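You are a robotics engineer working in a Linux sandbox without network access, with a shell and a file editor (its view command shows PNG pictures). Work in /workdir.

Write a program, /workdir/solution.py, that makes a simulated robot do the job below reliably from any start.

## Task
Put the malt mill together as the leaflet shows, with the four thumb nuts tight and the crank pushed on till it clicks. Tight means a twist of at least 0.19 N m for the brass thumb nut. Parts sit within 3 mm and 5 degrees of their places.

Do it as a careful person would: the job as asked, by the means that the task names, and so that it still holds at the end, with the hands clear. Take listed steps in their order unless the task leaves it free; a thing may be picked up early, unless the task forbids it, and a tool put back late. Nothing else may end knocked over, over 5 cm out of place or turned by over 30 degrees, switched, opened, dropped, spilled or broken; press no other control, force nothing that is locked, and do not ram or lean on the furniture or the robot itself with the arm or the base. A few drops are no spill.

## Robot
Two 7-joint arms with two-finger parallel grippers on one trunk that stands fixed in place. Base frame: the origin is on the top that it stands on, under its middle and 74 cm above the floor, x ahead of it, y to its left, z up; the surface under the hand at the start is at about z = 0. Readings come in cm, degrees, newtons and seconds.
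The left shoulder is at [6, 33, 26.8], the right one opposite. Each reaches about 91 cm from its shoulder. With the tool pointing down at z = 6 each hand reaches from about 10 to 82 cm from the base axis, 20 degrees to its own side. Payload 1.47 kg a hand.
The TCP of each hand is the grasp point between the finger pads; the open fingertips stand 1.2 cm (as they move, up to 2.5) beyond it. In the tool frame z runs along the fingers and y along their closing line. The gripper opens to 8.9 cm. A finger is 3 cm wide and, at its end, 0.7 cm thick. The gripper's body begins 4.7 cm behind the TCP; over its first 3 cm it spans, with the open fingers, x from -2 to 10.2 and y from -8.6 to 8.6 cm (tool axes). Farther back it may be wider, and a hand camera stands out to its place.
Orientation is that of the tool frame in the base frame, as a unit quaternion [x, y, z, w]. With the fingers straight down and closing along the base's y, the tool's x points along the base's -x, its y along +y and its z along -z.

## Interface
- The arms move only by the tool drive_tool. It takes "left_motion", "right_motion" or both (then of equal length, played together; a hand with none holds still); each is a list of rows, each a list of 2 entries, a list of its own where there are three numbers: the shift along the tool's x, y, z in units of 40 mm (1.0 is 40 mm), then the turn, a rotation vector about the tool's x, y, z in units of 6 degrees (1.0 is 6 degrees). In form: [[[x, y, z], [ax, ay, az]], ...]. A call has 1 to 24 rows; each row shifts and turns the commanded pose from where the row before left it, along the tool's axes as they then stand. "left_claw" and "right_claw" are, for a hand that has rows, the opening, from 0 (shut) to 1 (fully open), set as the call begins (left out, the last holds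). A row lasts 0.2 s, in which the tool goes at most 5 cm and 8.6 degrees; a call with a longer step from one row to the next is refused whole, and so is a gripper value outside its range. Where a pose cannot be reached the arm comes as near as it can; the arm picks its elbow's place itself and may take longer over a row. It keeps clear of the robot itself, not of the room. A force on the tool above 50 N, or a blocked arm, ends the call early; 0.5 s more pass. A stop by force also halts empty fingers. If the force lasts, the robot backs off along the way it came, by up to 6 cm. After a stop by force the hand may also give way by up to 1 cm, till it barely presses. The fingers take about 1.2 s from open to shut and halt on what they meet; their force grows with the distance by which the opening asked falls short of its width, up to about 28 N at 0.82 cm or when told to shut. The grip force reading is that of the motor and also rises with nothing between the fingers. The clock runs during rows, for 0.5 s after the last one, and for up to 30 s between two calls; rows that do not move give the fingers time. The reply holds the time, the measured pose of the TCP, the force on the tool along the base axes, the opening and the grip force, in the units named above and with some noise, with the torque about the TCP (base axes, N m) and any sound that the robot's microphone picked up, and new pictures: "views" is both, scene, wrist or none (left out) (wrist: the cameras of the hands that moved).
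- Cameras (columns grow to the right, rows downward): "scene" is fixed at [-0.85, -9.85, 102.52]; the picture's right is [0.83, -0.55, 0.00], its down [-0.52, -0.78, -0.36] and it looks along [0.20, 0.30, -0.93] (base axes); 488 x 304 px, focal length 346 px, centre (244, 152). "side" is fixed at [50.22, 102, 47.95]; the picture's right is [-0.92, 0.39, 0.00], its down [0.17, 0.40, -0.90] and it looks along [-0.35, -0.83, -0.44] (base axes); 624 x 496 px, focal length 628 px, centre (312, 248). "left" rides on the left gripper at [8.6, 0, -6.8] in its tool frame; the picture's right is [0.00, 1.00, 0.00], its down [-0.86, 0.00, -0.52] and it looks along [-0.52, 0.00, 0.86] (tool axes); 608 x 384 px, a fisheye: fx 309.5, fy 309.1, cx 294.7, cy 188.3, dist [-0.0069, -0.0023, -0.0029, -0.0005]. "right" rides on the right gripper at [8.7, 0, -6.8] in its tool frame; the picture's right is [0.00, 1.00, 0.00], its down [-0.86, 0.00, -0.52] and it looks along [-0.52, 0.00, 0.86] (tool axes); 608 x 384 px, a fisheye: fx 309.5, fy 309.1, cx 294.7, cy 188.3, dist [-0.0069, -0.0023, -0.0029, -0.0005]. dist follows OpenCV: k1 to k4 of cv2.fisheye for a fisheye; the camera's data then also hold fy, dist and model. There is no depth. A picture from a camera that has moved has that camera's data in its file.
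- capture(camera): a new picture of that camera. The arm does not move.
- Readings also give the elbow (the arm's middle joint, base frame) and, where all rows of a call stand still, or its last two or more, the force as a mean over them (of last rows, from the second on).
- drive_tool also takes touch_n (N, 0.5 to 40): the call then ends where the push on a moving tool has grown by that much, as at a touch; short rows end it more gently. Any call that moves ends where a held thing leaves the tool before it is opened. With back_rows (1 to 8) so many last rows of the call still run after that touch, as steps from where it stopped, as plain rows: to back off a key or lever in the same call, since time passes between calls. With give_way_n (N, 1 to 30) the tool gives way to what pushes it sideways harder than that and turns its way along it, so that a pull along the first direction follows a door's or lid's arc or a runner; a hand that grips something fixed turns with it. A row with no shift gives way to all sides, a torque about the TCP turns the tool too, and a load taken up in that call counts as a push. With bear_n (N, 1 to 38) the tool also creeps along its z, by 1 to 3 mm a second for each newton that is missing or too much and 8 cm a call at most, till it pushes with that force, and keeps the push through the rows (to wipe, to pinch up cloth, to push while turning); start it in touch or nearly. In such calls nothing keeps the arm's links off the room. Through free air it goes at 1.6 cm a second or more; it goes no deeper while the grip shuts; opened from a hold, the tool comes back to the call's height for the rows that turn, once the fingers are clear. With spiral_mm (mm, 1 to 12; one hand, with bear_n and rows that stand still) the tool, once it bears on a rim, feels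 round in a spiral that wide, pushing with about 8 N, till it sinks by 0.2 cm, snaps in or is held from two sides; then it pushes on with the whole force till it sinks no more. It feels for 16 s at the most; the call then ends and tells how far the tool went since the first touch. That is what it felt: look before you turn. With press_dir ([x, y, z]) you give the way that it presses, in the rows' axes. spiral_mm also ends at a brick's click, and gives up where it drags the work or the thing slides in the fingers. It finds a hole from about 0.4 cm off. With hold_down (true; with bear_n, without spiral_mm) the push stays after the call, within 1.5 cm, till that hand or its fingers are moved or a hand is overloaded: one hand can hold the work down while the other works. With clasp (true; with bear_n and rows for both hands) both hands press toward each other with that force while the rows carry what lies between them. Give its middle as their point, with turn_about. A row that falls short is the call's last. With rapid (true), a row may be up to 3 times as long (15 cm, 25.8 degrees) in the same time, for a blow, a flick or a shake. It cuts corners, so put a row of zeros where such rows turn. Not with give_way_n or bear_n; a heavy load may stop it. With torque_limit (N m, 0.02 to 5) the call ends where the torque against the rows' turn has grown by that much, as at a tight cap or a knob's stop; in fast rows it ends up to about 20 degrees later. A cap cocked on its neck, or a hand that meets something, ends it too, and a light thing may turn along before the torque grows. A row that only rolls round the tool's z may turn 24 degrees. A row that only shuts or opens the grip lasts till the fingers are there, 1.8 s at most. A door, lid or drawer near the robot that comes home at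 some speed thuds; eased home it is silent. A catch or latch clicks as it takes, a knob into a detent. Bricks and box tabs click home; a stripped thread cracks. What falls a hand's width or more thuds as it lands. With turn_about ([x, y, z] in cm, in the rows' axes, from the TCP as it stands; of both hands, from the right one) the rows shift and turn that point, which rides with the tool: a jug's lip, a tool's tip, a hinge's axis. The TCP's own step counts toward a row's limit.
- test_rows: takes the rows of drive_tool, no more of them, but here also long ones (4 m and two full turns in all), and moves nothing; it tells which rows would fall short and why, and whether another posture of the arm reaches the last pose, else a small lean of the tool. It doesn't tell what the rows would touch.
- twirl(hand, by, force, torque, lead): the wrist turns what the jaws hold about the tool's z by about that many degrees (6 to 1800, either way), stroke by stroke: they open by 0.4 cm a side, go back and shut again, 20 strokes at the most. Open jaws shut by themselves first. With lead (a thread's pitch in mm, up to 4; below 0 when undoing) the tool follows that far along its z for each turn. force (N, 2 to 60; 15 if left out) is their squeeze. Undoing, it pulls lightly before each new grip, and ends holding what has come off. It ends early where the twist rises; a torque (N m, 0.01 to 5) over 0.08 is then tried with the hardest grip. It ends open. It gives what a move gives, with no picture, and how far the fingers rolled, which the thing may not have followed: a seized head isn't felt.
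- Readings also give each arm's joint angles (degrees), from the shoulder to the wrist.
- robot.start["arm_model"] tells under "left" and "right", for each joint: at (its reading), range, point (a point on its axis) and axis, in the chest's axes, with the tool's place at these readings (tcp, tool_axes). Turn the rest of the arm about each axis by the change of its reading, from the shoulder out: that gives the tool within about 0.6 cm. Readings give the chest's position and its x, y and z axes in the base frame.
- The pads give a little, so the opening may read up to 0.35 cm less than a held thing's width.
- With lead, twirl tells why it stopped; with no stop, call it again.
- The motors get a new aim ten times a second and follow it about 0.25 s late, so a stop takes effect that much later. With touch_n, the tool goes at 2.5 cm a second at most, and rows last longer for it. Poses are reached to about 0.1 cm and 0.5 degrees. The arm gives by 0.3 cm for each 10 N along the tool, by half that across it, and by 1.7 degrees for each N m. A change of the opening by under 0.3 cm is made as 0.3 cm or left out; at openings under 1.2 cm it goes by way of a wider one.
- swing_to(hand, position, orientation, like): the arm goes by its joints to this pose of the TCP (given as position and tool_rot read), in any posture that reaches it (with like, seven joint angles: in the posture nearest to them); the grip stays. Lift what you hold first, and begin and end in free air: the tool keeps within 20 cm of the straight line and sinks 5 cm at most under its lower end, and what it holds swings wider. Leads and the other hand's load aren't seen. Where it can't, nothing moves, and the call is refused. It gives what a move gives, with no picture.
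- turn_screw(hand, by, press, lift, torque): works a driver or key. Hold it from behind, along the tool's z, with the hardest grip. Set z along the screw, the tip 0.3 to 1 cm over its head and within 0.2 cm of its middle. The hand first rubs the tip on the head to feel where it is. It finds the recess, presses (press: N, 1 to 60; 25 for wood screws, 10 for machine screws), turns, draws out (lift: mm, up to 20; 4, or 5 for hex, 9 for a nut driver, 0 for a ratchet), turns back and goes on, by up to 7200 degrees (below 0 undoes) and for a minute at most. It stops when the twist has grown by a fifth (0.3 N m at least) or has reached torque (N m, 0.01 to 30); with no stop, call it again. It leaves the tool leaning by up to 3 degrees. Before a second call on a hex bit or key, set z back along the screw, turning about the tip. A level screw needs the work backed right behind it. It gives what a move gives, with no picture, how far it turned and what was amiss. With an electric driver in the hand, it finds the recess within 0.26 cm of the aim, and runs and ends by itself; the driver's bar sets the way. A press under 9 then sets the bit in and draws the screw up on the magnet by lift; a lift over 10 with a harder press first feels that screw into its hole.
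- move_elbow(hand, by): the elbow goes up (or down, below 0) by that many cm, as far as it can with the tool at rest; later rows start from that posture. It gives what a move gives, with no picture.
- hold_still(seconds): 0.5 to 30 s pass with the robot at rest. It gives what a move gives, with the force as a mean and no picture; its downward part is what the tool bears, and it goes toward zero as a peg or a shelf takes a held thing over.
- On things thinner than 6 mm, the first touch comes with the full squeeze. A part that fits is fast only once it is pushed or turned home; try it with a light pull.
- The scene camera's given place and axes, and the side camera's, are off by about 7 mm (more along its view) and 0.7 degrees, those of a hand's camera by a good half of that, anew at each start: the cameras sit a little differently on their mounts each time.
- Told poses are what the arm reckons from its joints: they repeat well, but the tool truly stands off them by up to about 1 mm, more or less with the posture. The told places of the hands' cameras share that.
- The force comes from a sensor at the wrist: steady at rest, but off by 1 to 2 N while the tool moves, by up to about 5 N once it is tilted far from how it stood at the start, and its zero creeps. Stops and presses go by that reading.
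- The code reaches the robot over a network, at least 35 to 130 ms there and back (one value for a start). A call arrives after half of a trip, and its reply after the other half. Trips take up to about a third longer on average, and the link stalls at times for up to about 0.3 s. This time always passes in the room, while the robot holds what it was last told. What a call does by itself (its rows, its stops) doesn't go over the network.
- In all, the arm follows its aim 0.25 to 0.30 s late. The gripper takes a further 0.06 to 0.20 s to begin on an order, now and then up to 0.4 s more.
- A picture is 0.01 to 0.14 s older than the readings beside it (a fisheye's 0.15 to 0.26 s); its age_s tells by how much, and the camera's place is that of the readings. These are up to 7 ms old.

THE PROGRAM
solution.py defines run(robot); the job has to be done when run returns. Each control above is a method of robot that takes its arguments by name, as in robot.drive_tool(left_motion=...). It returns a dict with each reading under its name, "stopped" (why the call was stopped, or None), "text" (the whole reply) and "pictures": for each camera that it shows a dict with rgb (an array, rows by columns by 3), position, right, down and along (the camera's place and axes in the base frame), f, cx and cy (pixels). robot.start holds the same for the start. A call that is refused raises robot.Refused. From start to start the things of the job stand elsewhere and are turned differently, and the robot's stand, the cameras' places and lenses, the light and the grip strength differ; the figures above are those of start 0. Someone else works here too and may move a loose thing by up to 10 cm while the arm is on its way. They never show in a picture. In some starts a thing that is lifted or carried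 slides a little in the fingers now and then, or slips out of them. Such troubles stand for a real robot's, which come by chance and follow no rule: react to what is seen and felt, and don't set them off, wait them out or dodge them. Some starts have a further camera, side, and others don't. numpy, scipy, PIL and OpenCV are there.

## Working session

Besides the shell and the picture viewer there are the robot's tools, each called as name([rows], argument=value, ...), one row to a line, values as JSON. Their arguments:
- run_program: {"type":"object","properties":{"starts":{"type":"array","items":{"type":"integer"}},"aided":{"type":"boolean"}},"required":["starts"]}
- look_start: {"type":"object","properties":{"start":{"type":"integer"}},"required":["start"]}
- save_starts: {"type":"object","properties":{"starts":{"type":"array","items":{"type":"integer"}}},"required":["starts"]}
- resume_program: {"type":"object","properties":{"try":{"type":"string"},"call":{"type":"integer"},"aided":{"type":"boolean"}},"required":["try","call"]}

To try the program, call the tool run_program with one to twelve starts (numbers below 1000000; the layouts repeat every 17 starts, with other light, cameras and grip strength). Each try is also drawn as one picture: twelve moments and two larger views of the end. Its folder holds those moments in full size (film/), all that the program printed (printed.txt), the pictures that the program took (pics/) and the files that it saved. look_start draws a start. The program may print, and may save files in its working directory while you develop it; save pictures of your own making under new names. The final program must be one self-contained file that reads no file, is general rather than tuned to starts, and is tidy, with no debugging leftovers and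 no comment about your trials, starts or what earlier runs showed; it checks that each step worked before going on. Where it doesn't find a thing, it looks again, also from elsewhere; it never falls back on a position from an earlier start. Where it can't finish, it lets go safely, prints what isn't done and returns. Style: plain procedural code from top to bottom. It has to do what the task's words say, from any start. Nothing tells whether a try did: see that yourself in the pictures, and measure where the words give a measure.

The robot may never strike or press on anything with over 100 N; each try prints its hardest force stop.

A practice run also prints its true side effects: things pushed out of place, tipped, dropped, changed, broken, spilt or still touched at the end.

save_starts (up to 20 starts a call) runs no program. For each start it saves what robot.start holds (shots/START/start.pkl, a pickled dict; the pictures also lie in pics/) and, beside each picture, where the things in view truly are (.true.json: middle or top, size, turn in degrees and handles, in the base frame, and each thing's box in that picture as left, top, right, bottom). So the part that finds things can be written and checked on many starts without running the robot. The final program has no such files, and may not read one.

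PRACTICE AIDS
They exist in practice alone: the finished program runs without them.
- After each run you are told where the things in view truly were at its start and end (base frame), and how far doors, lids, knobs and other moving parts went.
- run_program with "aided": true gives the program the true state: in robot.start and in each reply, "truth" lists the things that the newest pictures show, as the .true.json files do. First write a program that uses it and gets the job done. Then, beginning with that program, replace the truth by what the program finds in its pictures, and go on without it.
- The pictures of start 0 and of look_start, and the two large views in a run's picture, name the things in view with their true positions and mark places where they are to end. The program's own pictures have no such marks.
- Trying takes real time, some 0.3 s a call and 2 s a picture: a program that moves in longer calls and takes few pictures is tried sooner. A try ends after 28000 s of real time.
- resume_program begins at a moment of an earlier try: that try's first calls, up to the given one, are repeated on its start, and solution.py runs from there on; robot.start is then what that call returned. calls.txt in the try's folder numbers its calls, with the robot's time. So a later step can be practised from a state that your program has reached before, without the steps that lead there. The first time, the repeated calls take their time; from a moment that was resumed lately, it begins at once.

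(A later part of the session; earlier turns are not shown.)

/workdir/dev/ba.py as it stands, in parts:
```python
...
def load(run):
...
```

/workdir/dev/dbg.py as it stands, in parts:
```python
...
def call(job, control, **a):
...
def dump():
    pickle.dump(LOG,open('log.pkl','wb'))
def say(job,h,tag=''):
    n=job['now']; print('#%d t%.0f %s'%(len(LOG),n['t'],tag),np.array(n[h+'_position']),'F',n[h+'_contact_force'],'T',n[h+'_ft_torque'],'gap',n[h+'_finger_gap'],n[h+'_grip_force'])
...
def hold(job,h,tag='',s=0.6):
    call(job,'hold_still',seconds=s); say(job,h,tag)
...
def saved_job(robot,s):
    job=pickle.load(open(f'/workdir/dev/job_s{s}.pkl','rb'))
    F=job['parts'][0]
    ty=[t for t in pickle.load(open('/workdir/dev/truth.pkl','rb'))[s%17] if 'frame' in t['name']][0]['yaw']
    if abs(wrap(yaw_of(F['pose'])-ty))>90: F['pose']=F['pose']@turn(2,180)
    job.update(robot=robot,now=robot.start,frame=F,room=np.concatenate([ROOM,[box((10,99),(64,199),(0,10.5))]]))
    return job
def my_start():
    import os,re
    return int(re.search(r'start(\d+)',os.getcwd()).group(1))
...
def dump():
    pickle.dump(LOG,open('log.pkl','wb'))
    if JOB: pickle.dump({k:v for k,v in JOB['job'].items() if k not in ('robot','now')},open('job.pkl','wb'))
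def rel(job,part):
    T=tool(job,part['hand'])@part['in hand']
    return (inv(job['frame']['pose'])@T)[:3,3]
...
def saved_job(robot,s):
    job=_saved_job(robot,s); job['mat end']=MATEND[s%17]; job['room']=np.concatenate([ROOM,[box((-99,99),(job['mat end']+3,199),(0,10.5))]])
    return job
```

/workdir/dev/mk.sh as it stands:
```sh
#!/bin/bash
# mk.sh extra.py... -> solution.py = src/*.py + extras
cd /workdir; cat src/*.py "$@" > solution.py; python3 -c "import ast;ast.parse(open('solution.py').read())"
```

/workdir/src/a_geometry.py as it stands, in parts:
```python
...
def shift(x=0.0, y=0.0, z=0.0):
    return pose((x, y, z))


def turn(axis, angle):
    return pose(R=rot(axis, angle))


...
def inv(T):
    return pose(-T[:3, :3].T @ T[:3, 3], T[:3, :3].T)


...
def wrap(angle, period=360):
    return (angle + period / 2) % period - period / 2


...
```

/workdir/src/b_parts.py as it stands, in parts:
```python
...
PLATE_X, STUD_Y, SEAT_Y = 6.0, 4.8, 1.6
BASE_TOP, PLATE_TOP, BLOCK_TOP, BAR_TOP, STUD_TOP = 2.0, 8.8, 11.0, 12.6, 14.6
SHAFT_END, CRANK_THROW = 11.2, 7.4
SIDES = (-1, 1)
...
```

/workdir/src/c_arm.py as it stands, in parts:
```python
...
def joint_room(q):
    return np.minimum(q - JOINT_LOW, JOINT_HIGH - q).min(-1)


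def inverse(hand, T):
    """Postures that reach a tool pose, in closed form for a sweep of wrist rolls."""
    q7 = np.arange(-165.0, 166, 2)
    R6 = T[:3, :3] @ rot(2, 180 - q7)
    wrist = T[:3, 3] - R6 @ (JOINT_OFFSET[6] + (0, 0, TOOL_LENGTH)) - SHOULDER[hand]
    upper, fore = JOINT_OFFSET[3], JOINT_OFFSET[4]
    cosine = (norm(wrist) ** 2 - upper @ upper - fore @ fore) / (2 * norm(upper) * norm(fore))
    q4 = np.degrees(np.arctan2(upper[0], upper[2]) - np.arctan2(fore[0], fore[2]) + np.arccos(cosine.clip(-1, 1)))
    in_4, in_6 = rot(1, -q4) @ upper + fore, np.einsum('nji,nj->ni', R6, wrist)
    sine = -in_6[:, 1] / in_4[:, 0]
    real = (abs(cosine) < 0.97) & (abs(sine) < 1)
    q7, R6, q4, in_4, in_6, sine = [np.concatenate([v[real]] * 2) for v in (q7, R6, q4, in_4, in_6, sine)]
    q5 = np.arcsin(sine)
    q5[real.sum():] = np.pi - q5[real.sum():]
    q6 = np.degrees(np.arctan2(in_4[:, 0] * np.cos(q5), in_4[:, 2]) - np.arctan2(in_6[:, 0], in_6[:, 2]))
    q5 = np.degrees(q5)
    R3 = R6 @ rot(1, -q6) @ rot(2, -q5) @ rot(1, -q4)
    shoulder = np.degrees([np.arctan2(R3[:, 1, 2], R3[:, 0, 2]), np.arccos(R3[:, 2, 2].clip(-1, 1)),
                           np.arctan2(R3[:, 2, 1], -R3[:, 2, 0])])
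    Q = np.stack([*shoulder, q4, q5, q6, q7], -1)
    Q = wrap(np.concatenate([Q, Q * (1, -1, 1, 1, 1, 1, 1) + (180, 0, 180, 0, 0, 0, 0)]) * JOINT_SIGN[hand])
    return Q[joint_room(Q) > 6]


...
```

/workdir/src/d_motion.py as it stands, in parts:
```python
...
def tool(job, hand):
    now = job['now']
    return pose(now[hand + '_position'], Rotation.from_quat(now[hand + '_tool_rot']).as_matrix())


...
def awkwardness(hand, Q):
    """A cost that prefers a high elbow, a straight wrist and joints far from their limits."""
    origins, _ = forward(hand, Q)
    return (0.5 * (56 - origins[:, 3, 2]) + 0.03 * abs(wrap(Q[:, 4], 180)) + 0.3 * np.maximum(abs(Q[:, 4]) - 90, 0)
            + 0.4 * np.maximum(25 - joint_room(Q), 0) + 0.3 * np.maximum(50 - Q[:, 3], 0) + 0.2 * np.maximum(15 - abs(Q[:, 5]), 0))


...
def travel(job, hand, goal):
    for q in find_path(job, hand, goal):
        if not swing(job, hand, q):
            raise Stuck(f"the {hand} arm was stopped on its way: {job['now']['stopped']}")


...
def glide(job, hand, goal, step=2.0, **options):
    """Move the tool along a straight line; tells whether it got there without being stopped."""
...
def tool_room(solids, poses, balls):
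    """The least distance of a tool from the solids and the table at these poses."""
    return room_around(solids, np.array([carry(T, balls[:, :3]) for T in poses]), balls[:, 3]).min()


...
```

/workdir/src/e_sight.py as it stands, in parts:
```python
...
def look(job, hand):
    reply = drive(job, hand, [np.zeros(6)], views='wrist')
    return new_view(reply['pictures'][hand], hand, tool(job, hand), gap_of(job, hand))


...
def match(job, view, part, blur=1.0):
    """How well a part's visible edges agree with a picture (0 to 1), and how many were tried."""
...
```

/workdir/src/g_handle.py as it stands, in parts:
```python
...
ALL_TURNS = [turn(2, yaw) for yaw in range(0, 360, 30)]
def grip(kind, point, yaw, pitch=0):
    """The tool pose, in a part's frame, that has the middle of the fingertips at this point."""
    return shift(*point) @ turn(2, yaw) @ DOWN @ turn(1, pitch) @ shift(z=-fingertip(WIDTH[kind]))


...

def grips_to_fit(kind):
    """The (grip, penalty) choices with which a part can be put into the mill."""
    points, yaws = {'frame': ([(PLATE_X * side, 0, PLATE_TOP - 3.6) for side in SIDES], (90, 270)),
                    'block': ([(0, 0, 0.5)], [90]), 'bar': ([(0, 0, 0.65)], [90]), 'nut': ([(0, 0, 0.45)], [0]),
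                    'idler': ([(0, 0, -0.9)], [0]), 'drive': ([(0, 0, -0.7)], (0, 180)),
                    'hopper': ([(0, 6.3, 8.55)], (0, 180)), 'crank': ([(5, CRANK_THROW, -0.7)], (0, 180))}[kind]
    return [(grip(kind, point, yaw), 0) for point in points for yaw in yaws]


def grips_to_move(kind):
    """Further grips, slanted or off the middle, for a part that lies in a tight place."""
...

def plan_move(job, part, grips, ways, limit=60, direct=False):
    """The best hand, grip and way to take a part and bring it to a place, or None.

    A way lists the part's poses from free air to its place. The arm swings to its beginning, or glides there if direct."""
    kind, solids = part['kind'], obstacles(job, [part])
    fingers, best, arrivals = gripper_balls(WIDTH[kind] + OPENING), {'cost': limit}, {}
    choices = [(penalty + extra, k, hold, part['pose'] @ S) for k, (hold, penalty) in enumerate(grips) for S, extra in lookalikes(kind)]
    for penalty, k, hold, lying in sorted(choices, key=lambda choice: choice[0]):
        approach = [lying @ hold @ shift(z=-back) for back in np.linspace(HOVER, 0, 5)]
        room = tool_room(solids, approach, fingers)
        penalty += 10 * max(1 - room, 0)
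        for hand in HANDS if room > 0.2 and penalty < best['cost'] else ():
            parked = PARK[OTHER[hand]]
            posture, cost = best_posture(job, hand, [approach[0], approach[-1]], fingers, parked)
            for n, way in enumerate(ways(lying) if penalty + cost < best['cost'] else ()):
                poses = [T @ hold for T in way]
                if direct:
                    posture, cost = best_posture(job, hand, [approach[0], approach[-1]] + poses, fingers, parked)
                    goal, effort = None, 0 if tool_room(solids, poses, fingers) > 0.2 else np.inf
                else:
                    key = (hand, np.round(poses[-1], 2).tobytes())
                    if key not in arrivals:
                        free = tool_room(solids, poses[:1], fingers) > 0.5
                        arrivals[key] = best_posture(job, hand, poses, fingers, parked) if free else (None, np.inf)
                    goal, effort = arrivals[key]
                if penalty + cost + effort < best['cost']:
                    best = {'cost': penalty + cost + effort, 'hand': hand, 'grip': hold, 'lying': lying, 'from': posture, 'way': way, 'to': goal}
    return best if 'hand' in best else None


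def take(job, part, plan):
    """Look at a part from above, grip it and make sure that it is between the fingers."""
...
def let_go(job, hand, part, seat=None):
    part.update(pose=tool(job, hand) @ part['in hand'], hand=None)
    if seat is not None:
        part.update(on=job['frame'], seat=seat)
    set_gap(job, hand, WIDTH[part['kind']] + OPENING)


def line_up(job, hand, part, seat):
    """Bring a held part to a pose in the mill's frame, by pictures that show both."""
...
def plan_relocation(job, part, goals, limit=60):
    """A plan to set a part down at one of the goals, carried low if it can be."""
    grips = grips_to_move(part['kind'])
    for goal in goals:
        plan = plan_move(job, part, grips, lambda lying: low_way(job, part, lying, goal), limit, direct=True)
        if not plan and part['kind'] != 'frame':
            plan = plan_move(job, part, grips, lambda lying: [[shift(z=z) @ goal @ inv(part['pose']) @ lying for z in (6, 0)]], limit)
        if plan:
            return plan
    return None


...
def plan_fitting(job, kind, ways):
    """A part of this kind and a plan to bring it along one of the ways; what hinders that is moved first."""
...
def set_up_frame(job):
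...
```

View /workdir/runs/011_start9/film.png

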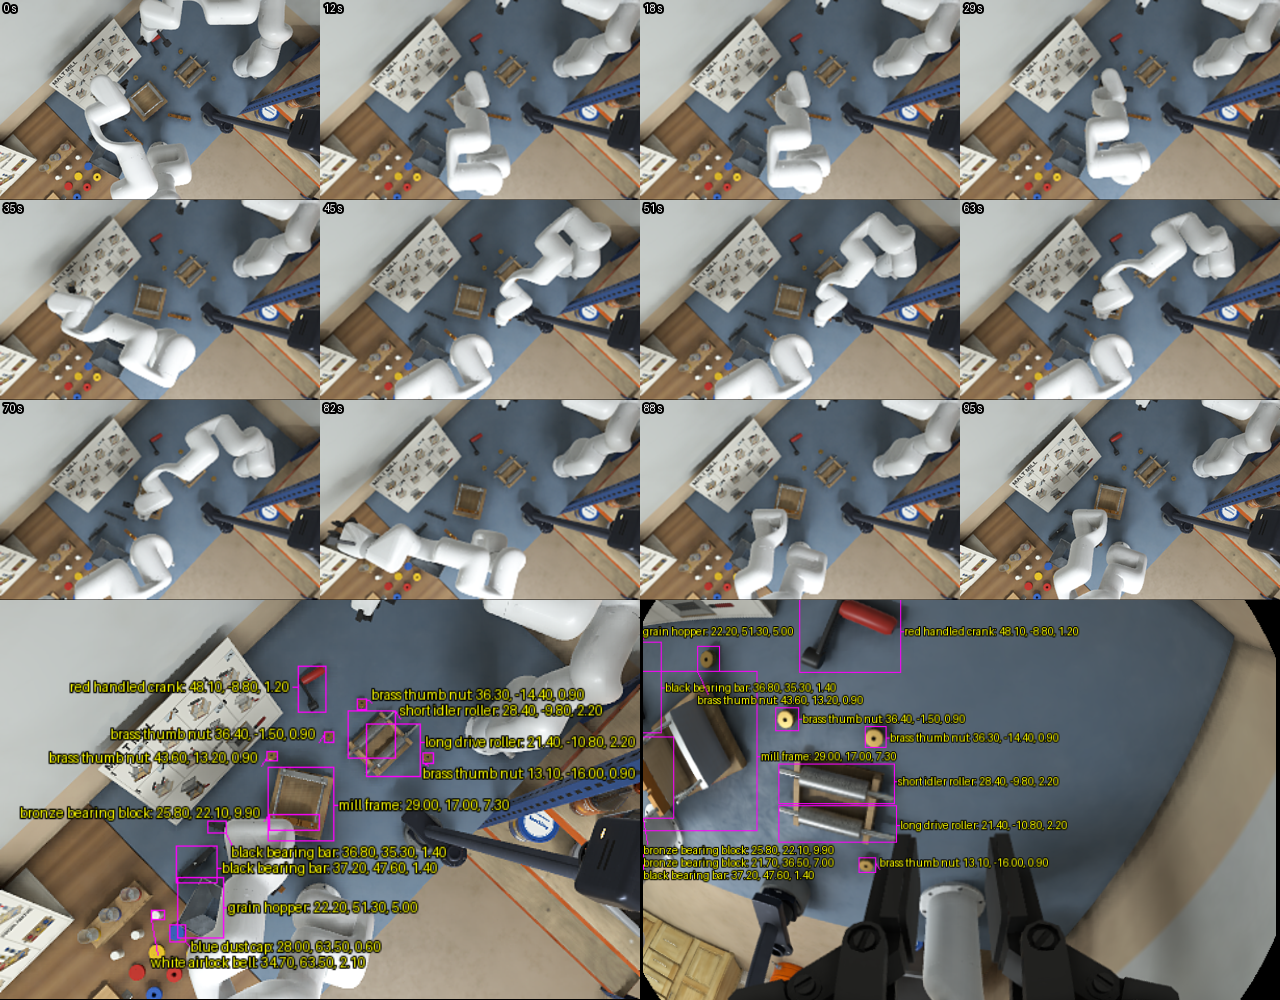

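```bash
cd /workdir; python3 - <<'EOF'
s=open('src/c_arm.py').read()
s=s.replace("    return Q[joint_room(Q) > 6]\n","    return Q[(joint_room(Q) > 6) & (abs(Q[:, 4]) < 100) & (Q[:, 5] > -20)]\n")
s=s.replace('"""Postures that reach a tool pose, in closed form for a sweep of wrist rolls."""','"""Postures with an unflipped wrist that reach a tool pose, in closed form for a sweep of wrist rolls."""')
open('src/c_arm.py','w').write(s)
s=open('src/d_motion.py').read()
s=s.replace("0.03 * abs(wrap(Q[:, 4], 180)) + 0.3 * np.maximum(abs(Q[:, 4]) - 90, 0)\n","0.03 * abs(Q[:, 4])\n")
open('src/d_motion.py','w').write(s)
s=open('src/g_handle.py').read()
old=s[s.index("def grips_to_fit"):s.index("def plan_move")]
new='''def grips_of(kind, upright=False):
    """The (grip, penalty) choices for a part. Small parts in tight places are taken aslant or off the middle."""
    slants = [(pitch, 0.45 + 1.4 * abs(np.sin(np.radians(pitch)))) for pitch in (0, -15, 15, -30, 30, -45, 45)]
    if kind == 'nut':
        return [(grip(kind, (0, 0, min(z, 1.0)), 0, pitch), abs(pitch) / 4) for pitch, z in slants[:1 if upright else 5]]
    if kind in ('block', 'bar'):
        return [(grip(kind, (0, y, z), 90, pitch), abs(pitch) / 3 + 3 * abs(y))
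                for pitch, z in slants[:7 if kind == 'block' else 5] for y in (0, -2.5, 2.5, -4.5, 4.5)[:3 if upright else 5]]
    points, yaws = {'frame': ([(PLATE_X * side, 0, PLATE_TOP - 3.6) for side in SIDES], (90, 270)),
                    'idler': ([(0, 0, -0.9)], [0]), 'drive': ([(0, 0, -0.7)], (0, 180)),
                    'hopper': ([(0, 6.3, 8.55)], (0, 180)), 'crank': ([(5, CRANK_THROW, -0.7)], (0, 180))}[kind]
    return [(grip(kind, point, yaw), 0) for point in points for yaw in yaws]


'''
s=s.replace(old,new).replace("grips_to_move(part['kind'])","grips_of(part['kind'])").replace("grips_to_fit(kind)","grips_of(kind, upright=True)")
s=s.replace("free = tool_room(solids, poses[:1], fingers) > 0.5","free = tool_room(solids, poses[:1], fingers) > 0.5 and tool_room(solids, poses, fingers) > 0.05")
open('src/g_handle.py','w').write(s)
EOF
cat > dev/x4.py <<'EOF'
AXIS_Z=10.9
def mount(job,kind,seats,rise,force=8,short=0):
    F=job['frame']
    part,plan=plan_fitting(job,kind,[[F['pose']@shift(z=z)@S for z in (rise+3,short)] for S in seats])
    h=plan['hand']; seat=shift(z=-short)@inv(F['pose'])@plan['way'][-1]; print(kind,h,'cost %.0f'%plan['cost'],'pitch %.0f'%np.degrees(np.arccos(-plan['grip'][2,2])))
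    take(job,part,plan)
    glide(job,h,shift(z=6)@tool(job,h)); hold(job,h,'lifted '+kind)
    travel(job,h,plan['to'])
    glide(job,h,F['pose']@shift(z=rise)@seat@inv(part['in hand']))
    line_up(job,h,part,shift(z=rise)@seat)
    glide(job,h,F['pose']@shift(z=short-0.3)@seat@inv(part['in hand']),step=0.4,touch_n=force)
    hold(job,h,'down %s'%rel(job,part))
    return h,part,seat
def away(job,h,part,seat,opening=None):
    let_go(job,h,part,seat); glide(job,h,tool(job,h)@shift(z=-9)); v=look(job,h); print('  after %.2f %d'%match(job,v,part))
def run(robot):
    job=saved_job(robot,my_start())
    try:
        set_up_frame(job)
        for x in (-6,6):
            away(job,*mount(job,'block',[shift(x,0,PLATE_TOP)@turn(2,a) for a in (0,180)],6.6))
        away(job,*mount(job,'idler',[shift(0,SEAT_Y,AXIS_Z)@turn(2,a) for a in (0,180)],5))
        away(job,*mount(job,'drive',[shift(0,-SEAT_Y,AXIS_Z)@turn(0,52)],5))
        for x in (-6,6):
            away(job,*mount(job,'bar',[shift(x,0,BLOCK_TOP)@turn(2,a) for a in (0,180)],4.4,short=1.35))
        h,part,seat=mount(job,'nut',[shift(6,4.8,BAR_TOP)@S for S in ALL_TURNS],2.8,force=4)
        for k in range(3):
            r=call(job,'twirl',hand=h,by=1800,lead=1,torque=0.25); say(job,h,'twirl %s'%rel(job,part))
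            if r['stopped']: break
        part.update(hand=None,on=job['frame'],seat=seat); glide(job,h,tool(job,h)@shift(z=-7)); look(job,h)
    except Stuck as e: print('STUCK',e)
    finally: dump()
EOF
dev/mk.sh dev/dbg.py dev/x4.py
```

```text
(no output)
```

run_program(starts=[4,9,10,12])

```text
start 4: the program ran to its end; ended at 106 s after 68 calls; force stops 0; side effects: mill block1 is still touched; picture: runs/012_start4/film.png
truly, at the start (base frame, cm): mill frame middle [28.5, 20.1, 7.3], turned -93.0 degrees; bronze bearing block middle [6.5, 19.6, 1.1], turned -142.0 degrees; black bearing bar middle [37.0, 36.0, 1.4], turned -46.0 degrees; bronze bearing block middle [20.9, 38.3, 1.1], turned 25.0 degrees; black bearing bar middle [42.5, 10.0, 1.4], turned -31.0 degrees; long drive roller middle [18.2, -10.6, 2.2], turned -170.0 degrees; short idler roller middle [24.9, -8.2, 2.2], turned -170.0 degrees; grain hopper middle [34.4, 55.3, 5.0], turned 155.0 degrees; brass thumb nut middle [15.0, 25.2, 0.9], turned 175.0 degrees; brass thumb nut middle [44.2, 26.5, 0.9], turned -106.0 degrees; brass thumb nut middle [51.8, -3.8, 0.9], turned 4.0 degrees; brass thumb nut middle [12.6, 5.1, 0.9], turned -86.0 degrees; red handled crank middle [35.2, -9.4, 1.2], turned -2.0 degrees; red banded airlock middle [42.2, 68.5, 5.5], turned 90.0 degrees; white airlock bell middle [34.7, 68.5, 2.1], turned 90.0 degrees; blue banded airlock middle [42.2, 75.5, 5.5], turned 90.0 degrees
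truly, at the end (base frame, cm): mill frame middle [28.0, 14.9, 7.3], turned -50.0 degrees; bronze bearing block middle [24.0, 19.4, 9.9], turned 130.0 degrees; black bearing bar middle [37.0, 36.0, 1.4], turned -46.0 degrees; bronze bearing block middle [20.8, 38.4, 27.1], turned 25.0 degrees; black bearing bar middle [42.5, 10.0, 1.4], turned -31.0 degrees; long drive roller middle [18.2, -10.6, 2.2], turned -170.0 degrees; short idler roller middle [24.9, -8.2, 2.2], turned -170.0 degrees; grain hopper middle [34.4, 55.3, 5.0], turned 155.0 degrees; brass thumb nut middle [15.0, 25.2, 0.9], turned 175.0 degrees; brass thumb nut middle [44.2, 26.5, 0.9], turned -106.0 degrees; brass thumb nut middle [51.8, -3.8, 0.9], turned 4.0 degrees; brass thumb nut middle [12.6, 5.1, 0.9], turned -86.0 degrees; red handled crank middle [35.2, -9.4, 1.2], turned -2.0 degrees; yellow bung middle [20.7, 68.5, 1.6], turned 90.0 degrees; roller cradle middle [21.4, -8.8, 1.1], turned -80.0 degrees; blue dust cap middle [28.0, 68.5, 0.6], turned 90.0 degrees
  take frame right [-0.05  0.11  0.01  0.03 -0.01 -0.04] 0.84 397
  take frame right [-0.02 -0.01  0.02 -0.04  0.07  0.04] 0.74 330
#24 t32 set down [31.91 10.35  7.79] F [0.5, -0.3, -10.8] T [-0.46, -0.41, -0.02] gap 1.59 27.8
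  moved frame right [ 0.05 -0.03 -0.03 -0.14 -0.06  0.4 ] 0.83 396
block right cost 23 pitch 15
  take block right [ 0.02  0.1  -0.07 -0.01 -0.03 -0.23] 0.84 174
  take block right [-0.02  0.07 -0.02  0.06 -0.01  0.02] 0.72 171
#39 t56 lifted block [ 6.78 19.19  9.2 ] F [-0.2, -0.2, -3.6] T [0.02, -0.03, -0.01] gap 1.59 28.3
  line [-0.    0.05 -0.03  0.07 -0.03 -0.31] [-0.    0.06 -0.03  0.17 -0.67  0.08] 0.78 267 0.78 130
  line [-0.03  0.05 -0.02  0.1   0.06  0.09] [ 0.    0.01 -0.   -0.01 -0.01 -0.12] 0.80 265 0.81 123
#49 t76 down [-6.01 -0.09  8.85] [23.67 19.11 11.95] F [1.3, 0.7, 2.5] T [0.26, -0.26, -0.02] gap 1.59 27.7
  after 0.61 168
block left cost 43 pitch 30
  take block left [ 0.04  0.02 -0.04  0.01  0.01  0.21] 0.92 161
  take block left [-0.01  0.   -0.03  0.02  0.01  0.03] 0.90 149
#66 t104 lifted block [21.33 37.16  9.24] F [0.2, 0.6, -3.3] T [-0.12, 0.01, 0.04] gap 1.59 27.7
STUCK the left arm cannot swing there: it found no way there; nothing moved

start 9: the program ran to its end; ended at 95 s after 70 calls; force stops 0; side effects: mill block1 is still touched; picture: runs/012_start9/film.png
truly, at the start (base frame, cm): mill frame middle [30.4, 18.0, 7.3], turned -96.0 degrees; bronze bearing block middle [11.9, 12.1, 1.1], turned -58.0 degrees; black bearing bar middle [36.8, 35.3, 1.4], turned -67.0 degrees; bronze bearing block middle [21.7, 36.5, 1.1], turned -87.0 degrees; black bearing bar middle [37.2, 47.6, 1.4], turned 178.0 degrees; long drive roller middle [21.4, -10.8, 2.2], turned 179.0 degrees; short idler roller middle [28.4, -9.8, 2.2], turned 179.0 degrees; grain hopper middle [22.2, 51.3, 5.0], turned 17.0 degrees; brass thumb nut middle [13.1, -16.0, 0.9], turned -108.0 degrees; brass thumb nut middle [36.4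, -1.5, 0.9], turned -164.0 degrees; brass thumb nut middle [36.3, -14.4, 0.9], turned -81.0 degrees; brass thumb nut middle [43.6, 13.2, 0.9], turned -78.0 degrees; red handled crank middle [48.1, -8.8, 1.2], turned -13.0 degrees; mill leaflet middle [58.8, 23.9, 13.3], turned -88.0 degrees; roller cradle middle [24.9, -9.7, 1.1], turned -91.0 degrees
truly, at the end (base frame, cm): mill frame middle [29.1, 17.0, 7.3], turned -58.0 degrees; bronze bearing block middle [26.0, 22.1, 9.9], turned 122.0 degrees; black bearing bar middle [36.8, 35.3, 1.4], turned -67.0 degrees; bronze bearing block middle [30.7, 26.2, 22.2], turned -75.0 degrees; black bearing bar middle [37.2, 47.6, 1.4], turned 178.0 degrees; long drive roller middle [21.4, -10.8, 2.2], turned 179.0 degrees; short idler roller middle [28.4, -9.8, 2.2], turned 179.0 degrees; grain hopper middle [22.2, 51.3, 5.0], turned 17.0 degrees; brass thumb nut middle [13.1, -16.0, 0.9], turned -108.0 degrees; brass thumb nut middle [36.4, -1.5, 0.9], turned -164.0 degrees; brass thumb nut middle [36.3, -14.4, 0.9], turned -81.0 degrees; brass thumb nut middle [43.6, 13.2, 0.9], turned -78.0 degrees; red handled crank middle [48.1, -8.8, 1.2], turned -13.0 degrees; mill leaflet middle [58.8, 23.9, 13.3], turned -88.0 degrees; roller cradle middle [24.9, -9.7, 1.1], turned -91.0 degrees; red banded airlock middle [42.2, 63.5, 5.5], turned 90.0 degrees
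  take frame left [ 0.01 -0.12  0.04 -0.04 -0.16 -0.06] 0.82 398
  take frame left [-0.02  0.04  0.   -0.02  0.    0.03] 0.77 361
#24 t28 set down [32.3  11.83  7.76] F [0.0, 1.1, -6.5] T [-0.16, -0.41, 0.16] gap 1.59 28.2
  moved frame left [ 0.06 -0.02  0.05 -0.1  -0.16  0.15] 0.79 396
block right cost 19 pitch 0
  take block right [-0.05  0.09 -0.03 -0.01  0.    0.02] 0.89 157
  take block right [ 0.    0.03  0.01  0.06  0.   -0.09] 0.85 154
#42 t54 lifted block [12.03 12.1   8.94] F [-0.4, 0.0, -3.3] T [0.0, -0.05, 0.0] gap 1.59 28.0
  line [ 0.09  0.14 -0.01  0.18  0.09 -0.06] [-0.06  0.04  0.08  0.12 -0.57  0.17] 0.78 315 0.71 107
  line [ 0.    0.01  0.01  0.1   0.03 -0.07] [-0.    0.    0.    0.09  0.01 -0.02] 0.77 313 0.72 108
#52 t71 down [-6.04 -0.01  8.73] [26.06 22.09 11.8 ] F [-0.3, 0.5, 2.6] T [-0.16, 0.28, -0.06] gap 1.59 27.8
  after 0.56 151
block left cost 25 pitch 30
  take block left [-0.07 -0.01 -0.05  0.04  0.01 -0.09] 0.90 176
  take block left [-0.01  0.07 -0.03  0.05  0.02 -0.02] 0.86 140
#67 t92 lifted block [22.93 36.56  9.22] F [-0.1, 0.2, -3.6] T [-0.02, -0.08, 0.01] gap 1.59 28.0
STUCK the left arm cannot swing there: it found no way there; nothing moved

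start 10: the program ran to its end; ended at 87 s after 63 calls; force stops 0; side effects: none; picture: runs/012_start10/film.png
truly, at the start (base frame, cm): mill frame middle [29.7, 16.8, 7.3], turned -94.0 degrees; bronze bearing block middle [13.5, 10.7, 1.1], turned 17.0 degrees; black bearing bar middle [39.1, 30.7, 1.4], turned -78.0 degrees; bronze bearing block middle [5.1, 20.8, 1.1], turned 79.0 degrees; black bearing bar middle [37.9, 36.1, 1.4], turned -85.0 degrees; long drive roller middle [13.6, -13.7, 2.2], turned -179.0 degrees; short idler roller middle [20.6, -12.4, 2.2], turned -179.0 degrees; grain hopper middle [37.3, 46.9, 5.0], turned -11.0 degrees; brass thumb nut middle [18.1, 1.0, 0.9], turned -102.0 degrees; brass thumb nut middle [45.9, 15.5, 0.9], turned -93.0 degrees; brass thumb nut middle [39.9, -2.6, 0.9], turned 123.0 degrees; brass thumb nut middle [40.9, 14.1, 0.9], turned -176.0 degrees; red handled crank middle [30.7, -12.9, 1.2], turned 12.0 degrees; mill leaflet middle [60.1, 14.6, 13.3], turned -89.0 degrees; roller cradle middle [17.0, -12.5, 1.1], turned -89.0 degrees
truly, at the end (base frame, cm): mill frame middle [27.0, 14.0, 7.3], turned -58.0 degrees; bronze bearing block middle [23.8, 19.1, 9.9], turned -58.0 degrees; black bearing bar middle [39.1, 30.7, 1.4], turned -78.0 degrees; bronze bearing block middle [5.1, 20.8, 1.1], turned 79.0 degrees; black bearing bar middle [37.9, 36.1, 1.4], turned -85.0 degrees; long drive roller middle [13.6, -13.7, 2.2], turned -179.0 degrees; short idler roller middle [20.6, -12.4, 2.2], turned -179.0 degrees; grain hopper middle [37.3, 46.9, 5.0], turned -11.0 degrees; brass thumb nut middle [18.1, 1.0, 0.9], turned -102.0 degrees; brass thumb nut middle [45.9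, 15.5, 0.9], turned -93.0 degrees; brass thumb nut middle [39.9, -2.6, 0.9], turned 123.0 degrees; brass thumb nut middle [40.9, 14.1, 0.9], turned -176.0 degrees; red handled crank middle [30.7, -12.9, 1.2], turned 12.0 degrees; roller cradle middle [17.0, -12.5, 1.1], turned -89.0 degrees
  take frame left [-0.04 -0.02  0.04 -0.14 -0.01  0.12] 0.79 398
  take frame left [-0.01  0.02  0.   -0.05  0.   -0.01] 0.75 346
#24 t28 set down [30.21  8.92  7.66] F [-0.4, 0.5, -10.2] T [-0.22, -0.41, -0.02] gap 1.6 28.0
  moved frame left [-0.05 -0.04  0.   -0.18 -0.1  -0.11] 0.82 395
block right cost 16 pitch 0
  take block right [-0.05  0.08  0.01 -0.    0.   -0.09] 0.91 159
  take block right [-0.03  0.02  0.03 -0.02  0.01 -0.03] 0.83 159
#41 t54 lifted block [13.57 10.64  8.95] F [-0.1, 0.0, -3.4] T [0.0, -0.01, 0.0] gap 1.6 27.7
  line [ 0.09 -0.01 -0.03  0.33  0.03 -0.1 ] [0.02 0.05 0.01 0.13 0.06 0.33] 0.77 279 0.78 95
  line [-0.01 -0.02 -0.    0.12  0.    0.06] [ 0.    0.   -0.    0.09  0.02 -0.02] 0.80 279 0.77 95
#50 t69 down [-5.97  0.02  8.85] [23.77 19.03 11.78] F [0.6, 0.1, 3.6] T [-0.24, 0.28, 0.04] gap 1.6 27.8
  after 0.61 201
block left cost 45 pitch 45
  take block left [ 0.14  0.23  0.01 -0.03 -0.02 -1.07] 0.69 117
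  take block left [ 0.02 -0.07  0.03  0.02 -0.02 -0.27] 0.71 82
   #62 text: left hand out of reach, approached as far as the arm can: row 1 (row 1: the arm would meet the robot's body; short by 0.4 cm and 0.0 degrees)
STUCK the block is not between the fingers

start 12: the program ran to its end; ended at 437 s after 201 calls; force stops 0; side effects: none; picture: runs/012_start12/film.png
truly, at the start (base frame, cm): mill frame middle [26.8, 17.9, 7.3], turned 180.0 degrees; bronze bearing block middle [11.7, 17.4, 1.1], turned -17.0 degrees; black bearing bar middle [22.9, 35.0, 1.4], turned 83.0 degrees; bronze bearing block middle [14.6, 49.1, 1.1], turned -4.0 degrees; black bearing bar middle [46.4, 44.5, 1.4], turned 179.0 degrees; long drive roller middle [17.9, -7.2, 2.2], turned 178.0 degrees; short idler roller middle [24.9, -6.3, 2.2], turned 178.0 degrees; grain hopper middle [33.7, 48.9, 5.0], turned 63.0 degrees; brass thumb nut middle [34.1, 32.8, 0.9], turned -119.0 degrees; brass thumb nut middle [7.1, 3.6, 0.9], turned 80.0 degrees; brass thumb nut middle [31.2, -17.0, 0.9], turned 23.0 degrees; brass thumb nut middle [46.9, -3.8, 0.9], turned -16.0 degrees; red handled crank middle [37.1, -1.2, 1.2], turned 29.0 degrees; red banded airlock middle [42.2, 68.5, 5.5], turned 90.0 degrees; mill leaflet middle [59.4, 22.5, 13.3], turned -87.0 degrees; white airlock bell middle [34.7, 68.5, 2.1], turned 90.0 degrees
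truly, at the end (base frame, cm): mill frame middle [28.9, 16.0, 7.3], turned -50.0 degrees; bronze bearing block middle [25.0, 20.5, 9.9], turned -50.0 degrees; black bearing bar middle [32.8, 11.4, 12.4], turned -50.0 degrees; bronze bearing block middle [32.8, 11.4, 9.9], turned -50.0 degrees; black bearing bar middle [25.0, 20.5, 12.4], turned -50.0 degrees; long drive roller middle [28.5, 14.0, 11.0], turned 41.0 degrees; short idler roller middle [30.1, 17.0, 11.0], turned -139.0 degrees; grain hopper middle [33.7, 48.9, 5.0], turned 63.0 degrees; brass thumb nut middle [34.1, 32.8, 0.9], turned -119.0 degrees; brass thumb nut middle [7.1, 3.6, 0.9], turned 80.0 degrees; brass thumb nut middle [31.2, -17.0, 0.9], turned 23.0 degrees; brass thumb nut middle [36.5, 14.5, 13.4], turned 27.0 degrees; red handled crank middle [37.1, -1.2, 1.2], turned 29.0 degrees; mill leaflet middle [59.4, 22.5, 13.3], turned -87.0 degrees; roller cradle middle [21.3, -6.2, 1.2], turned -92.0 degrees
, -0.02, 0.04] gap 2.92 28.2
  after 0.59 136
bar left cost 30 pitch 15
  take bar left [ 0.04 -0.04 -0.02 -0.05 -0.    0.09] 0.83 166
  take bar left [-0.01  0.03 -0.02 -0.01 -0.02  0.03] 0.81 162
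#141 t206 lifted bar [46.32 43.9   9.22] F [0.4, -0.5, -1.1] T [0.1, 0.06, 0.03] gap 1.6 28.2
  line [-0.06  0.08  0.04  0.05  0.18  0.12] [-0.09  0.01  0.14  0.02 -0.3   0.05] 0.69 587 0.77 129
  line [-0.01  0.02 -0.01  0.13  0.08 -0.09] [-0.01 -0.    0.01  0.07 -0.05  0.01] 0.67 597 0.77 130
#150 t219 down [-5.97 -0.01 12.11] [25.67 20.98 15.61] F [0.3, -0.4, -0.9] T [0.06, 0.05, 0.0] gap 1.6 27.8
  after 0.71 199
bar left cost 27 pitch 15
  take bar left [ 0.01  0.05  0.01  0.01 -0.02  0.19] 0.78 185
  take bar left [-0.01  0.01  0.03 -0.01 -0.02 -0.04] 0.84 149
#165 t238 lifted bar [23.48 34.89  9.31] F [0.6, -0.2, -1.2] T [0.03, 0.09, 0.01] gap 1.6 27.9
  line [ 0.03 -0.04 -0.05  0.18 -0.08 -0.14] [-0.04  0.02  0.08 -0.01 -0.96  0.07] 0.75 654 0.77 100
  line [-0.02  0.02 -0.    0.02 -0.01  0.13] [-0.   -0.    0.03 -0.   -0.28  0.03] 0.79 653 0.78 100
#174 t250 down [ 6.02 -0.01 12.15] [32.3  10.87 15.53] F [0.6, -0.1, -0.9] T [0.03, 0.09, 0.03] gap 1.6 28.0
  after 0.73 222
nut left cost 12 pitch 0
  take nut left [ 0.01 -0.01 -0.02 -0.01 -0.   -0.09] 0.80 66
  take nut left [ 0.03  0.01  0.01 -0.01 -0.   -0.13] 0.69 66
#187 t268 lifted nut [46.84 -3.68  8.9 ] F [0.2, 0.1, -0.2] T [-0.01, 0.04, 0.02] gap 2.59 27.7
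  line [-0.01 -0.01 -0.   -0.    0.19  0.08] [-0.16  0.01  0.04  0.01  2.23 -0.01] 0.72 751 0.75 66
  line [-0.03 -0.01 -0.02 -0.01  0.08 -0.02] [-0.02  0.    0.02  0.01  0.27 -0.01] 0.72 764 0.77 66
   #195 STOP stopped in row 8 (left hand): the force on the tool changed by as much as was asked; the commanded pose now lies on the row's line, as far along as the tool got
#196 t278 down [ 6.02  4.8  13.11] [36.52 14.55 16.14] F [0.4, -0.3, 0.2] T [0.09, -0.02, 0.02] gap 2.59 27.8
   #197 text: fingers rolled: 1200.0
   #197 text: strokes: 7
#197 t347 twirl [ 6.02  4.87 12.59] [36.52 14.59 15.62] F [0.3, -0.3, -0.3] T [0.05, 0.05, 0.01] gap 3.89 0.1
   #198 text: fingers rolled: 900.0
   #198 text: strokes: 6
#198 t411 twirl [ 6.02  4.93 12.25] [36.56 14.61 15.29] F [0.2, -0.5, -0.6] T [0.08, 0.04, 0.01] gap 3.76 0.1
   #199 STOP the twist at the wrist rose to the torque asked for
   #199 text: fingers rolled: 84.0
   #199 text: strokes: 3
#199 t435 twirl [ 5.95  5.02 12.17] [36.61 14.64 15.21] F [0.0, -0.3, -0.1] T [0.05, 0.0, 0.01] gap 3.76 0.1
```

```bash
cd /workdir; head -45 runs/012_start12/printed.txt | cut -c1-220; cat > dev/q2.py <<'EOF'
from lib import *
L=pickle.load(open(f'/workdir/runs/012_start12/log.pkl','rb'))
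for e in L[196:199]: print(e['args'],{k:v for k,v in e['reply'].items() if not k.startswith(('right','chest','pict','text'))}, '%.0f'%e['real'])
print(sum(e['real'] for e in L))
for s in (4,9):
    L=pickle.load(open(f'/workdir/runs/012_start{s}/log.pkl','rb'))
    for e in L[-4:]:
        if e['control']=='swing_to': print('  ',e['args']['hand'],np.round(e['args']['like']),np.round(e['now'][e['args']['hand']+'_joint angles']),np.round(e['args']['position']))
    print(open(f'/workdir/runs/012_start{s}/calls.txt').read()[-600:])
EOF
cd dev; python3 q2.py
```

```text
  take frame right [-0.06 -0.01  0.01 -0.18 -0.09  0.08] 0.81 395
  take frame right [ 0.    0.02  0.01 -0.03 -0.02  0.01] 0.78 346
#24 t35 set down [32.83 11.38  7.77] F [0.2, -0.2, -11.6] T [-0.5, -0.45, -0.02] gap 1.6 27.8
  moved frame right [-0.04 -0.02 -0.03 -0.17 -0.19  0.44] 0.87 395
block right cost 19 pitch 15
  take block right [ 0.06  0.1  -0.01  0.03  0.   -0.07] 0.88 177
  take block right [-0.    0.02  0.02  0.08  0.02  0.06] 0.85 172
#38 t55 lifted block [11.49 16.73  9.23] F [0.0, 0.3, -3.6] T [-0.08, 0.03, -0.01] gap 1.6 27.7
  line [ 0.06  0.01  0.   -0.1  -0.04 -0.25] [-0.08  0.02  0.06  0.01 -0.12  0.  ] 0.85 308 0.80 126
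  line [-0.01 -0.02 -0.   -0.06  0.01 -0.02] [-0.    0.    0.01 -0.03 -0.03  0.01] 0.85 310 0.80 126
#48 t68 down [-6.03  0.1   8.83] [24.61 20.15 12.07] F [1.0, 1.0, 4.1] T [-0.01, 0.04, 0.03] gap 1.6 28.0
  after 0.65 168
block left cost 27 pitch 15
  take block left [-0.07  0.03 -0.02 -0.01 -0.02  0.03] 0.91 177
  take block left [ 0.    0.01  0.02  0.02 -0.04 -0.06] 0.87 172
#62 t90 lifted block [14.62 49.65  9.14] F [0.2, -0.1, -3.3] T [0.03, 0.03, 0.0] gap 1.6 27.5
  line [-0.04 -0.04  0.05  0.52  0.05 -0.25] [ 0.03  0.02 -0.09  0.28 -0.3   0.05] 0.79 477 0.77 127
  line [-0.05  0.01  0.02  0.27  0.03 -0.06] [ 0.01  0.   -0.01  0.16 -0.02 -0.07] 0.80 469 0.79 128
   #73 STOP stopped in row 18 (left hand): the force on the tool changed by as much as was asked; the commanded pose now lies on the row's line, as far along as the tool got
#74 t111 down [ 6.12 -0.02  8.82] [33.19 11.66 12.03] F [0.6, -0.1, -2.0] T [-0.03, 0.04, 0.04] gap 1.6 27.9
  after 0.31 170
idler right cost 13 pitch 0
  take idler right [ 0.03 -0.01 -0.03  0.    0.   -0.5 ] 0.69 154
  take idler right [ 0.04  0.02 -0.01  0.01 -0.    0.88] 0.67 151
#90 t134 lifted idler [24.88 -6.34  9.76] F [0.1, -0.2, -5.8] T [0.02, 0.02, -0.01] gap 2.92 27.9
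  line [ 0.05 -0.02 -0.03 -0.2   0.32  0.65] [-0.    0.03 -0.05  0.05  0.09  0.49] 0.70 432 0.54 119
  line [ 0.01  0.03 -0.03 -0.02  0.09 -0.13] [-0.1  -0.   -0.04  0.03  1.21 -0.  ] 0.72 429 0.63 124
   #99 STOP stopped in row 14 (right hand): the force on the tool changed by as much as was asked; the commanded pose now lies on the row's line, as far along as the tool got
#100 t148 down [-0.08  1.6  11.08] [30.04 17.02 12.57] F [0.0, 0.3, -4.7] T [-0.01, 0.04, 0.0] gap 2.92 27.6
  after 0.69 136
drive left cost 13 pitch 0
  take drive left [ 0.06  0.03 -0.    0.01 -0.   -0.42] 0.67 156
  take drive left [-0.02  0.02  0.03 -0.01 -0.07  0.79] 0.69 152
#116 t172 lifted drive [17.89 -5.99 10.08] F [0.3, -0.7, -6.4] T [0.12, 0.05, 0.01] gap 2.92 27.6
  line [ 0.04 -0.03  0.07 -0.16 -0.29 -0.08] [-0.07  0.02 -0.05  0.01  0.7  -0.3 ] 0.65 454 0.63 123
  line [-0.   -0.03  0.03 -0.02 -0.08  0.02] [-0.    0.    0.01  0.04  0.03 -0.03] 0.64 460 0.62 121
   #125 STOP stopped in row 14 (left hand): the force on the tool changed by as much as was asked; the commanded pose now lies on the row's line, as far along as the tool got
#126 t186 down [-0.02 -1.66 11.02] [26.67 13.92 12.21] F [0.2, -0.1, -3.7] T [-0.11, -0.02, 0.04] gap 2.92 28.2
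  after 0.59 136
bar left cost 30 pitch 15
  take bar left [ 0.04 -0.04 -0.02 -0.05 -0.    0.09] 0.83 166
  take bar left [-0.01  0.03 -0.02 -0.01 -0.02  0.03] 0.81 162
#141 t206 lifted bar [46.32 43.9   9.22] F [0.4, -0.5, -1.1] T [0.1, 0.06, 0.03] gap 1.6 28.2
  line [-0.06  0.08  0.04  0.05  0.18  0.12] [-0.09  0.01  0.14  0.02 -0.3   0.05] 0.69 587 0.77 129
  line [-0.01  0.02 -0.01  0.13  0.08 -0.09] [-0.01 -0.    0.01  0.07 -0.05  0.01] 0.67 597 0.77 130
{'hand': 'left', 'by': 1800, 'lead': 1, 'torque': 0.25} {'stopped': None, 't': 346.8, 'left_position': [36.52, 14.59, 15.62], 'left_tool_rot': [0.423, 0.906, -0.019, -0.001], 'left_contact_force': [0.3, -0.3, -0.3], 'left_mean force': [0.32, -0.34, -0.59], 'left_ft_torque': [0.05, 0.05, 0.01], 'left_finger_gap': 3.89, 'left_grip_force': 0.1, 'left_joint angles': [92.0, -32.0, -59.4, 144.8, -30.5, 56.6, -175.2], 'left_elbow': [11.01, 46.1, 53.1], 'fingers rolled': 1200.0, 'strokes': 7} 83
{'hand': 'left', 'by': 1800, 'lead': 1, 'torque': 0.25} {'stopped': None, 't': 411.2, 'left_position': [36.56, 14.61, 15.29], 'left_tool_rot': [0.428, 0.904, -0.014, -0.001], 'left_contact_force': [0.2, -0.5, -0.6], 'left_mean force': [-0.02, -0.31, -0.8], 'left_ft_torque': [0.08, 0.04, 0.01], 'left_finger_gap': 3.76, 'left_grip_force': 0.1, 'left_joint angles': [92.7, -31.7, -60.0, 145.0, -31.2, 56.2, -175.4], 'left_elbow': [11.21, 45.89, 53.08], 'fingers rolled': 900.0, 'strokes': 6} 101
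{'hand': 'left', 'by': 1800, 'lead': 1, 'torque': 0.25} {'stopped': 'the twist at the wrist rose to the torque asked for', 't': 435.0, 'left_position': [36.61, 14.64, 15.21], 'left_tool_rot': [-0.234, 0.972, -0.007, -0.014], 'left_contact_force': [0.0, -0.3, -0.1], 'left_mean force': [0.27, -0.37, -0.17], 'left_ft_torque': [0.05, 0.0, 0.01], 'left_finger_gap': 3.76, 'left_grip_force': 0.1, 'left_joint angles': [69.1, -19.4, -38.3, 145.7, -13.3, 51.0, -111.9], 'left_elbow': [7.01, 39.61, 55.82], 'fingers rolled': 84.0, 'strokes': 3} 25
573.1867945194244
   left [-138.   55.  167.  147.  -26.  113.  147.] [-134.   56.  165.  147.  -27.  114.  149.] [21. 37. 29.]
ool
39 56.4 s hold_still
40 59.1 s swing_to
41 61.2 s swing_to
42 65.3 s swing_to
43 66.5 s drive_tool
44 67.3 s drive_tool
45 68.2 s drive_tool
46 69.1 s drive_tool
47 70.1 s drive_tool
48 74.4 s drive_tool
49 75.6 s hold_still
50 77.7 s drive_tool
51 79.3 s drive_tool
52 80.2 s drive_tool
53 83.9 s swing_to
54 85.6 s drive_tool
55 87.8 s swing_to
56 89.8 s swing_to
57 92.5 s swing_to
58 93.9 s swing_to
59 95.5 s drive_tool
60 96.4 s drive_tool
61 97.7 s drive_tool
62 98.5 s drive_tool
63 100.2 s drive_tool
64 101.7 s drive_tool
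65 103.1 s drive_tool
66 104.3 s hold_still
67 106.0 s swing_to

   left [-39. -38.  24. 136.   4. 108. -21.] [-39. -38.  24. 136.   4. 108. -21.] [23. 37. 29.]
   left [-78. -11.  84. 119.  11. 107.  21.] [-80. -14.  84. 118.  12. 108.  19.] [32. 26. 24.]
e_tool
41 53.3 s drive_tool
42 54.5 s hold_still
43 56.6 s swing_to
44 58.1 s swing_to
45 61.2 s swing_to
46 62.2 s drive_tool
47 63.0 s drive_tool
48 63.8 s drive_tool
49 64.6 s drive_tool
50 65.4 s drive_tool
51 69.6 s drive_tool
52 70.8 s hold_still
53 72.5 s drive_tool
54 74.1 s drive_tool
55 74.9 s drive_tool
56 77.7 s swing_to
57 78.5 s drive_tool
58 81.0 s swing_to
59 82.1 s swing_to
60 82.9 s drive_tool
61 83.6 s drive_tool
62 84.9 s drive_tool
63 85.7 s drive_tool
64 87.5 s drive_tool
65 88.9 s drive_tool
66 90.3 s drive_tool
67 91.5 s hold_still
68 93.2 s swing_to
69 95.2 s swing_to
```

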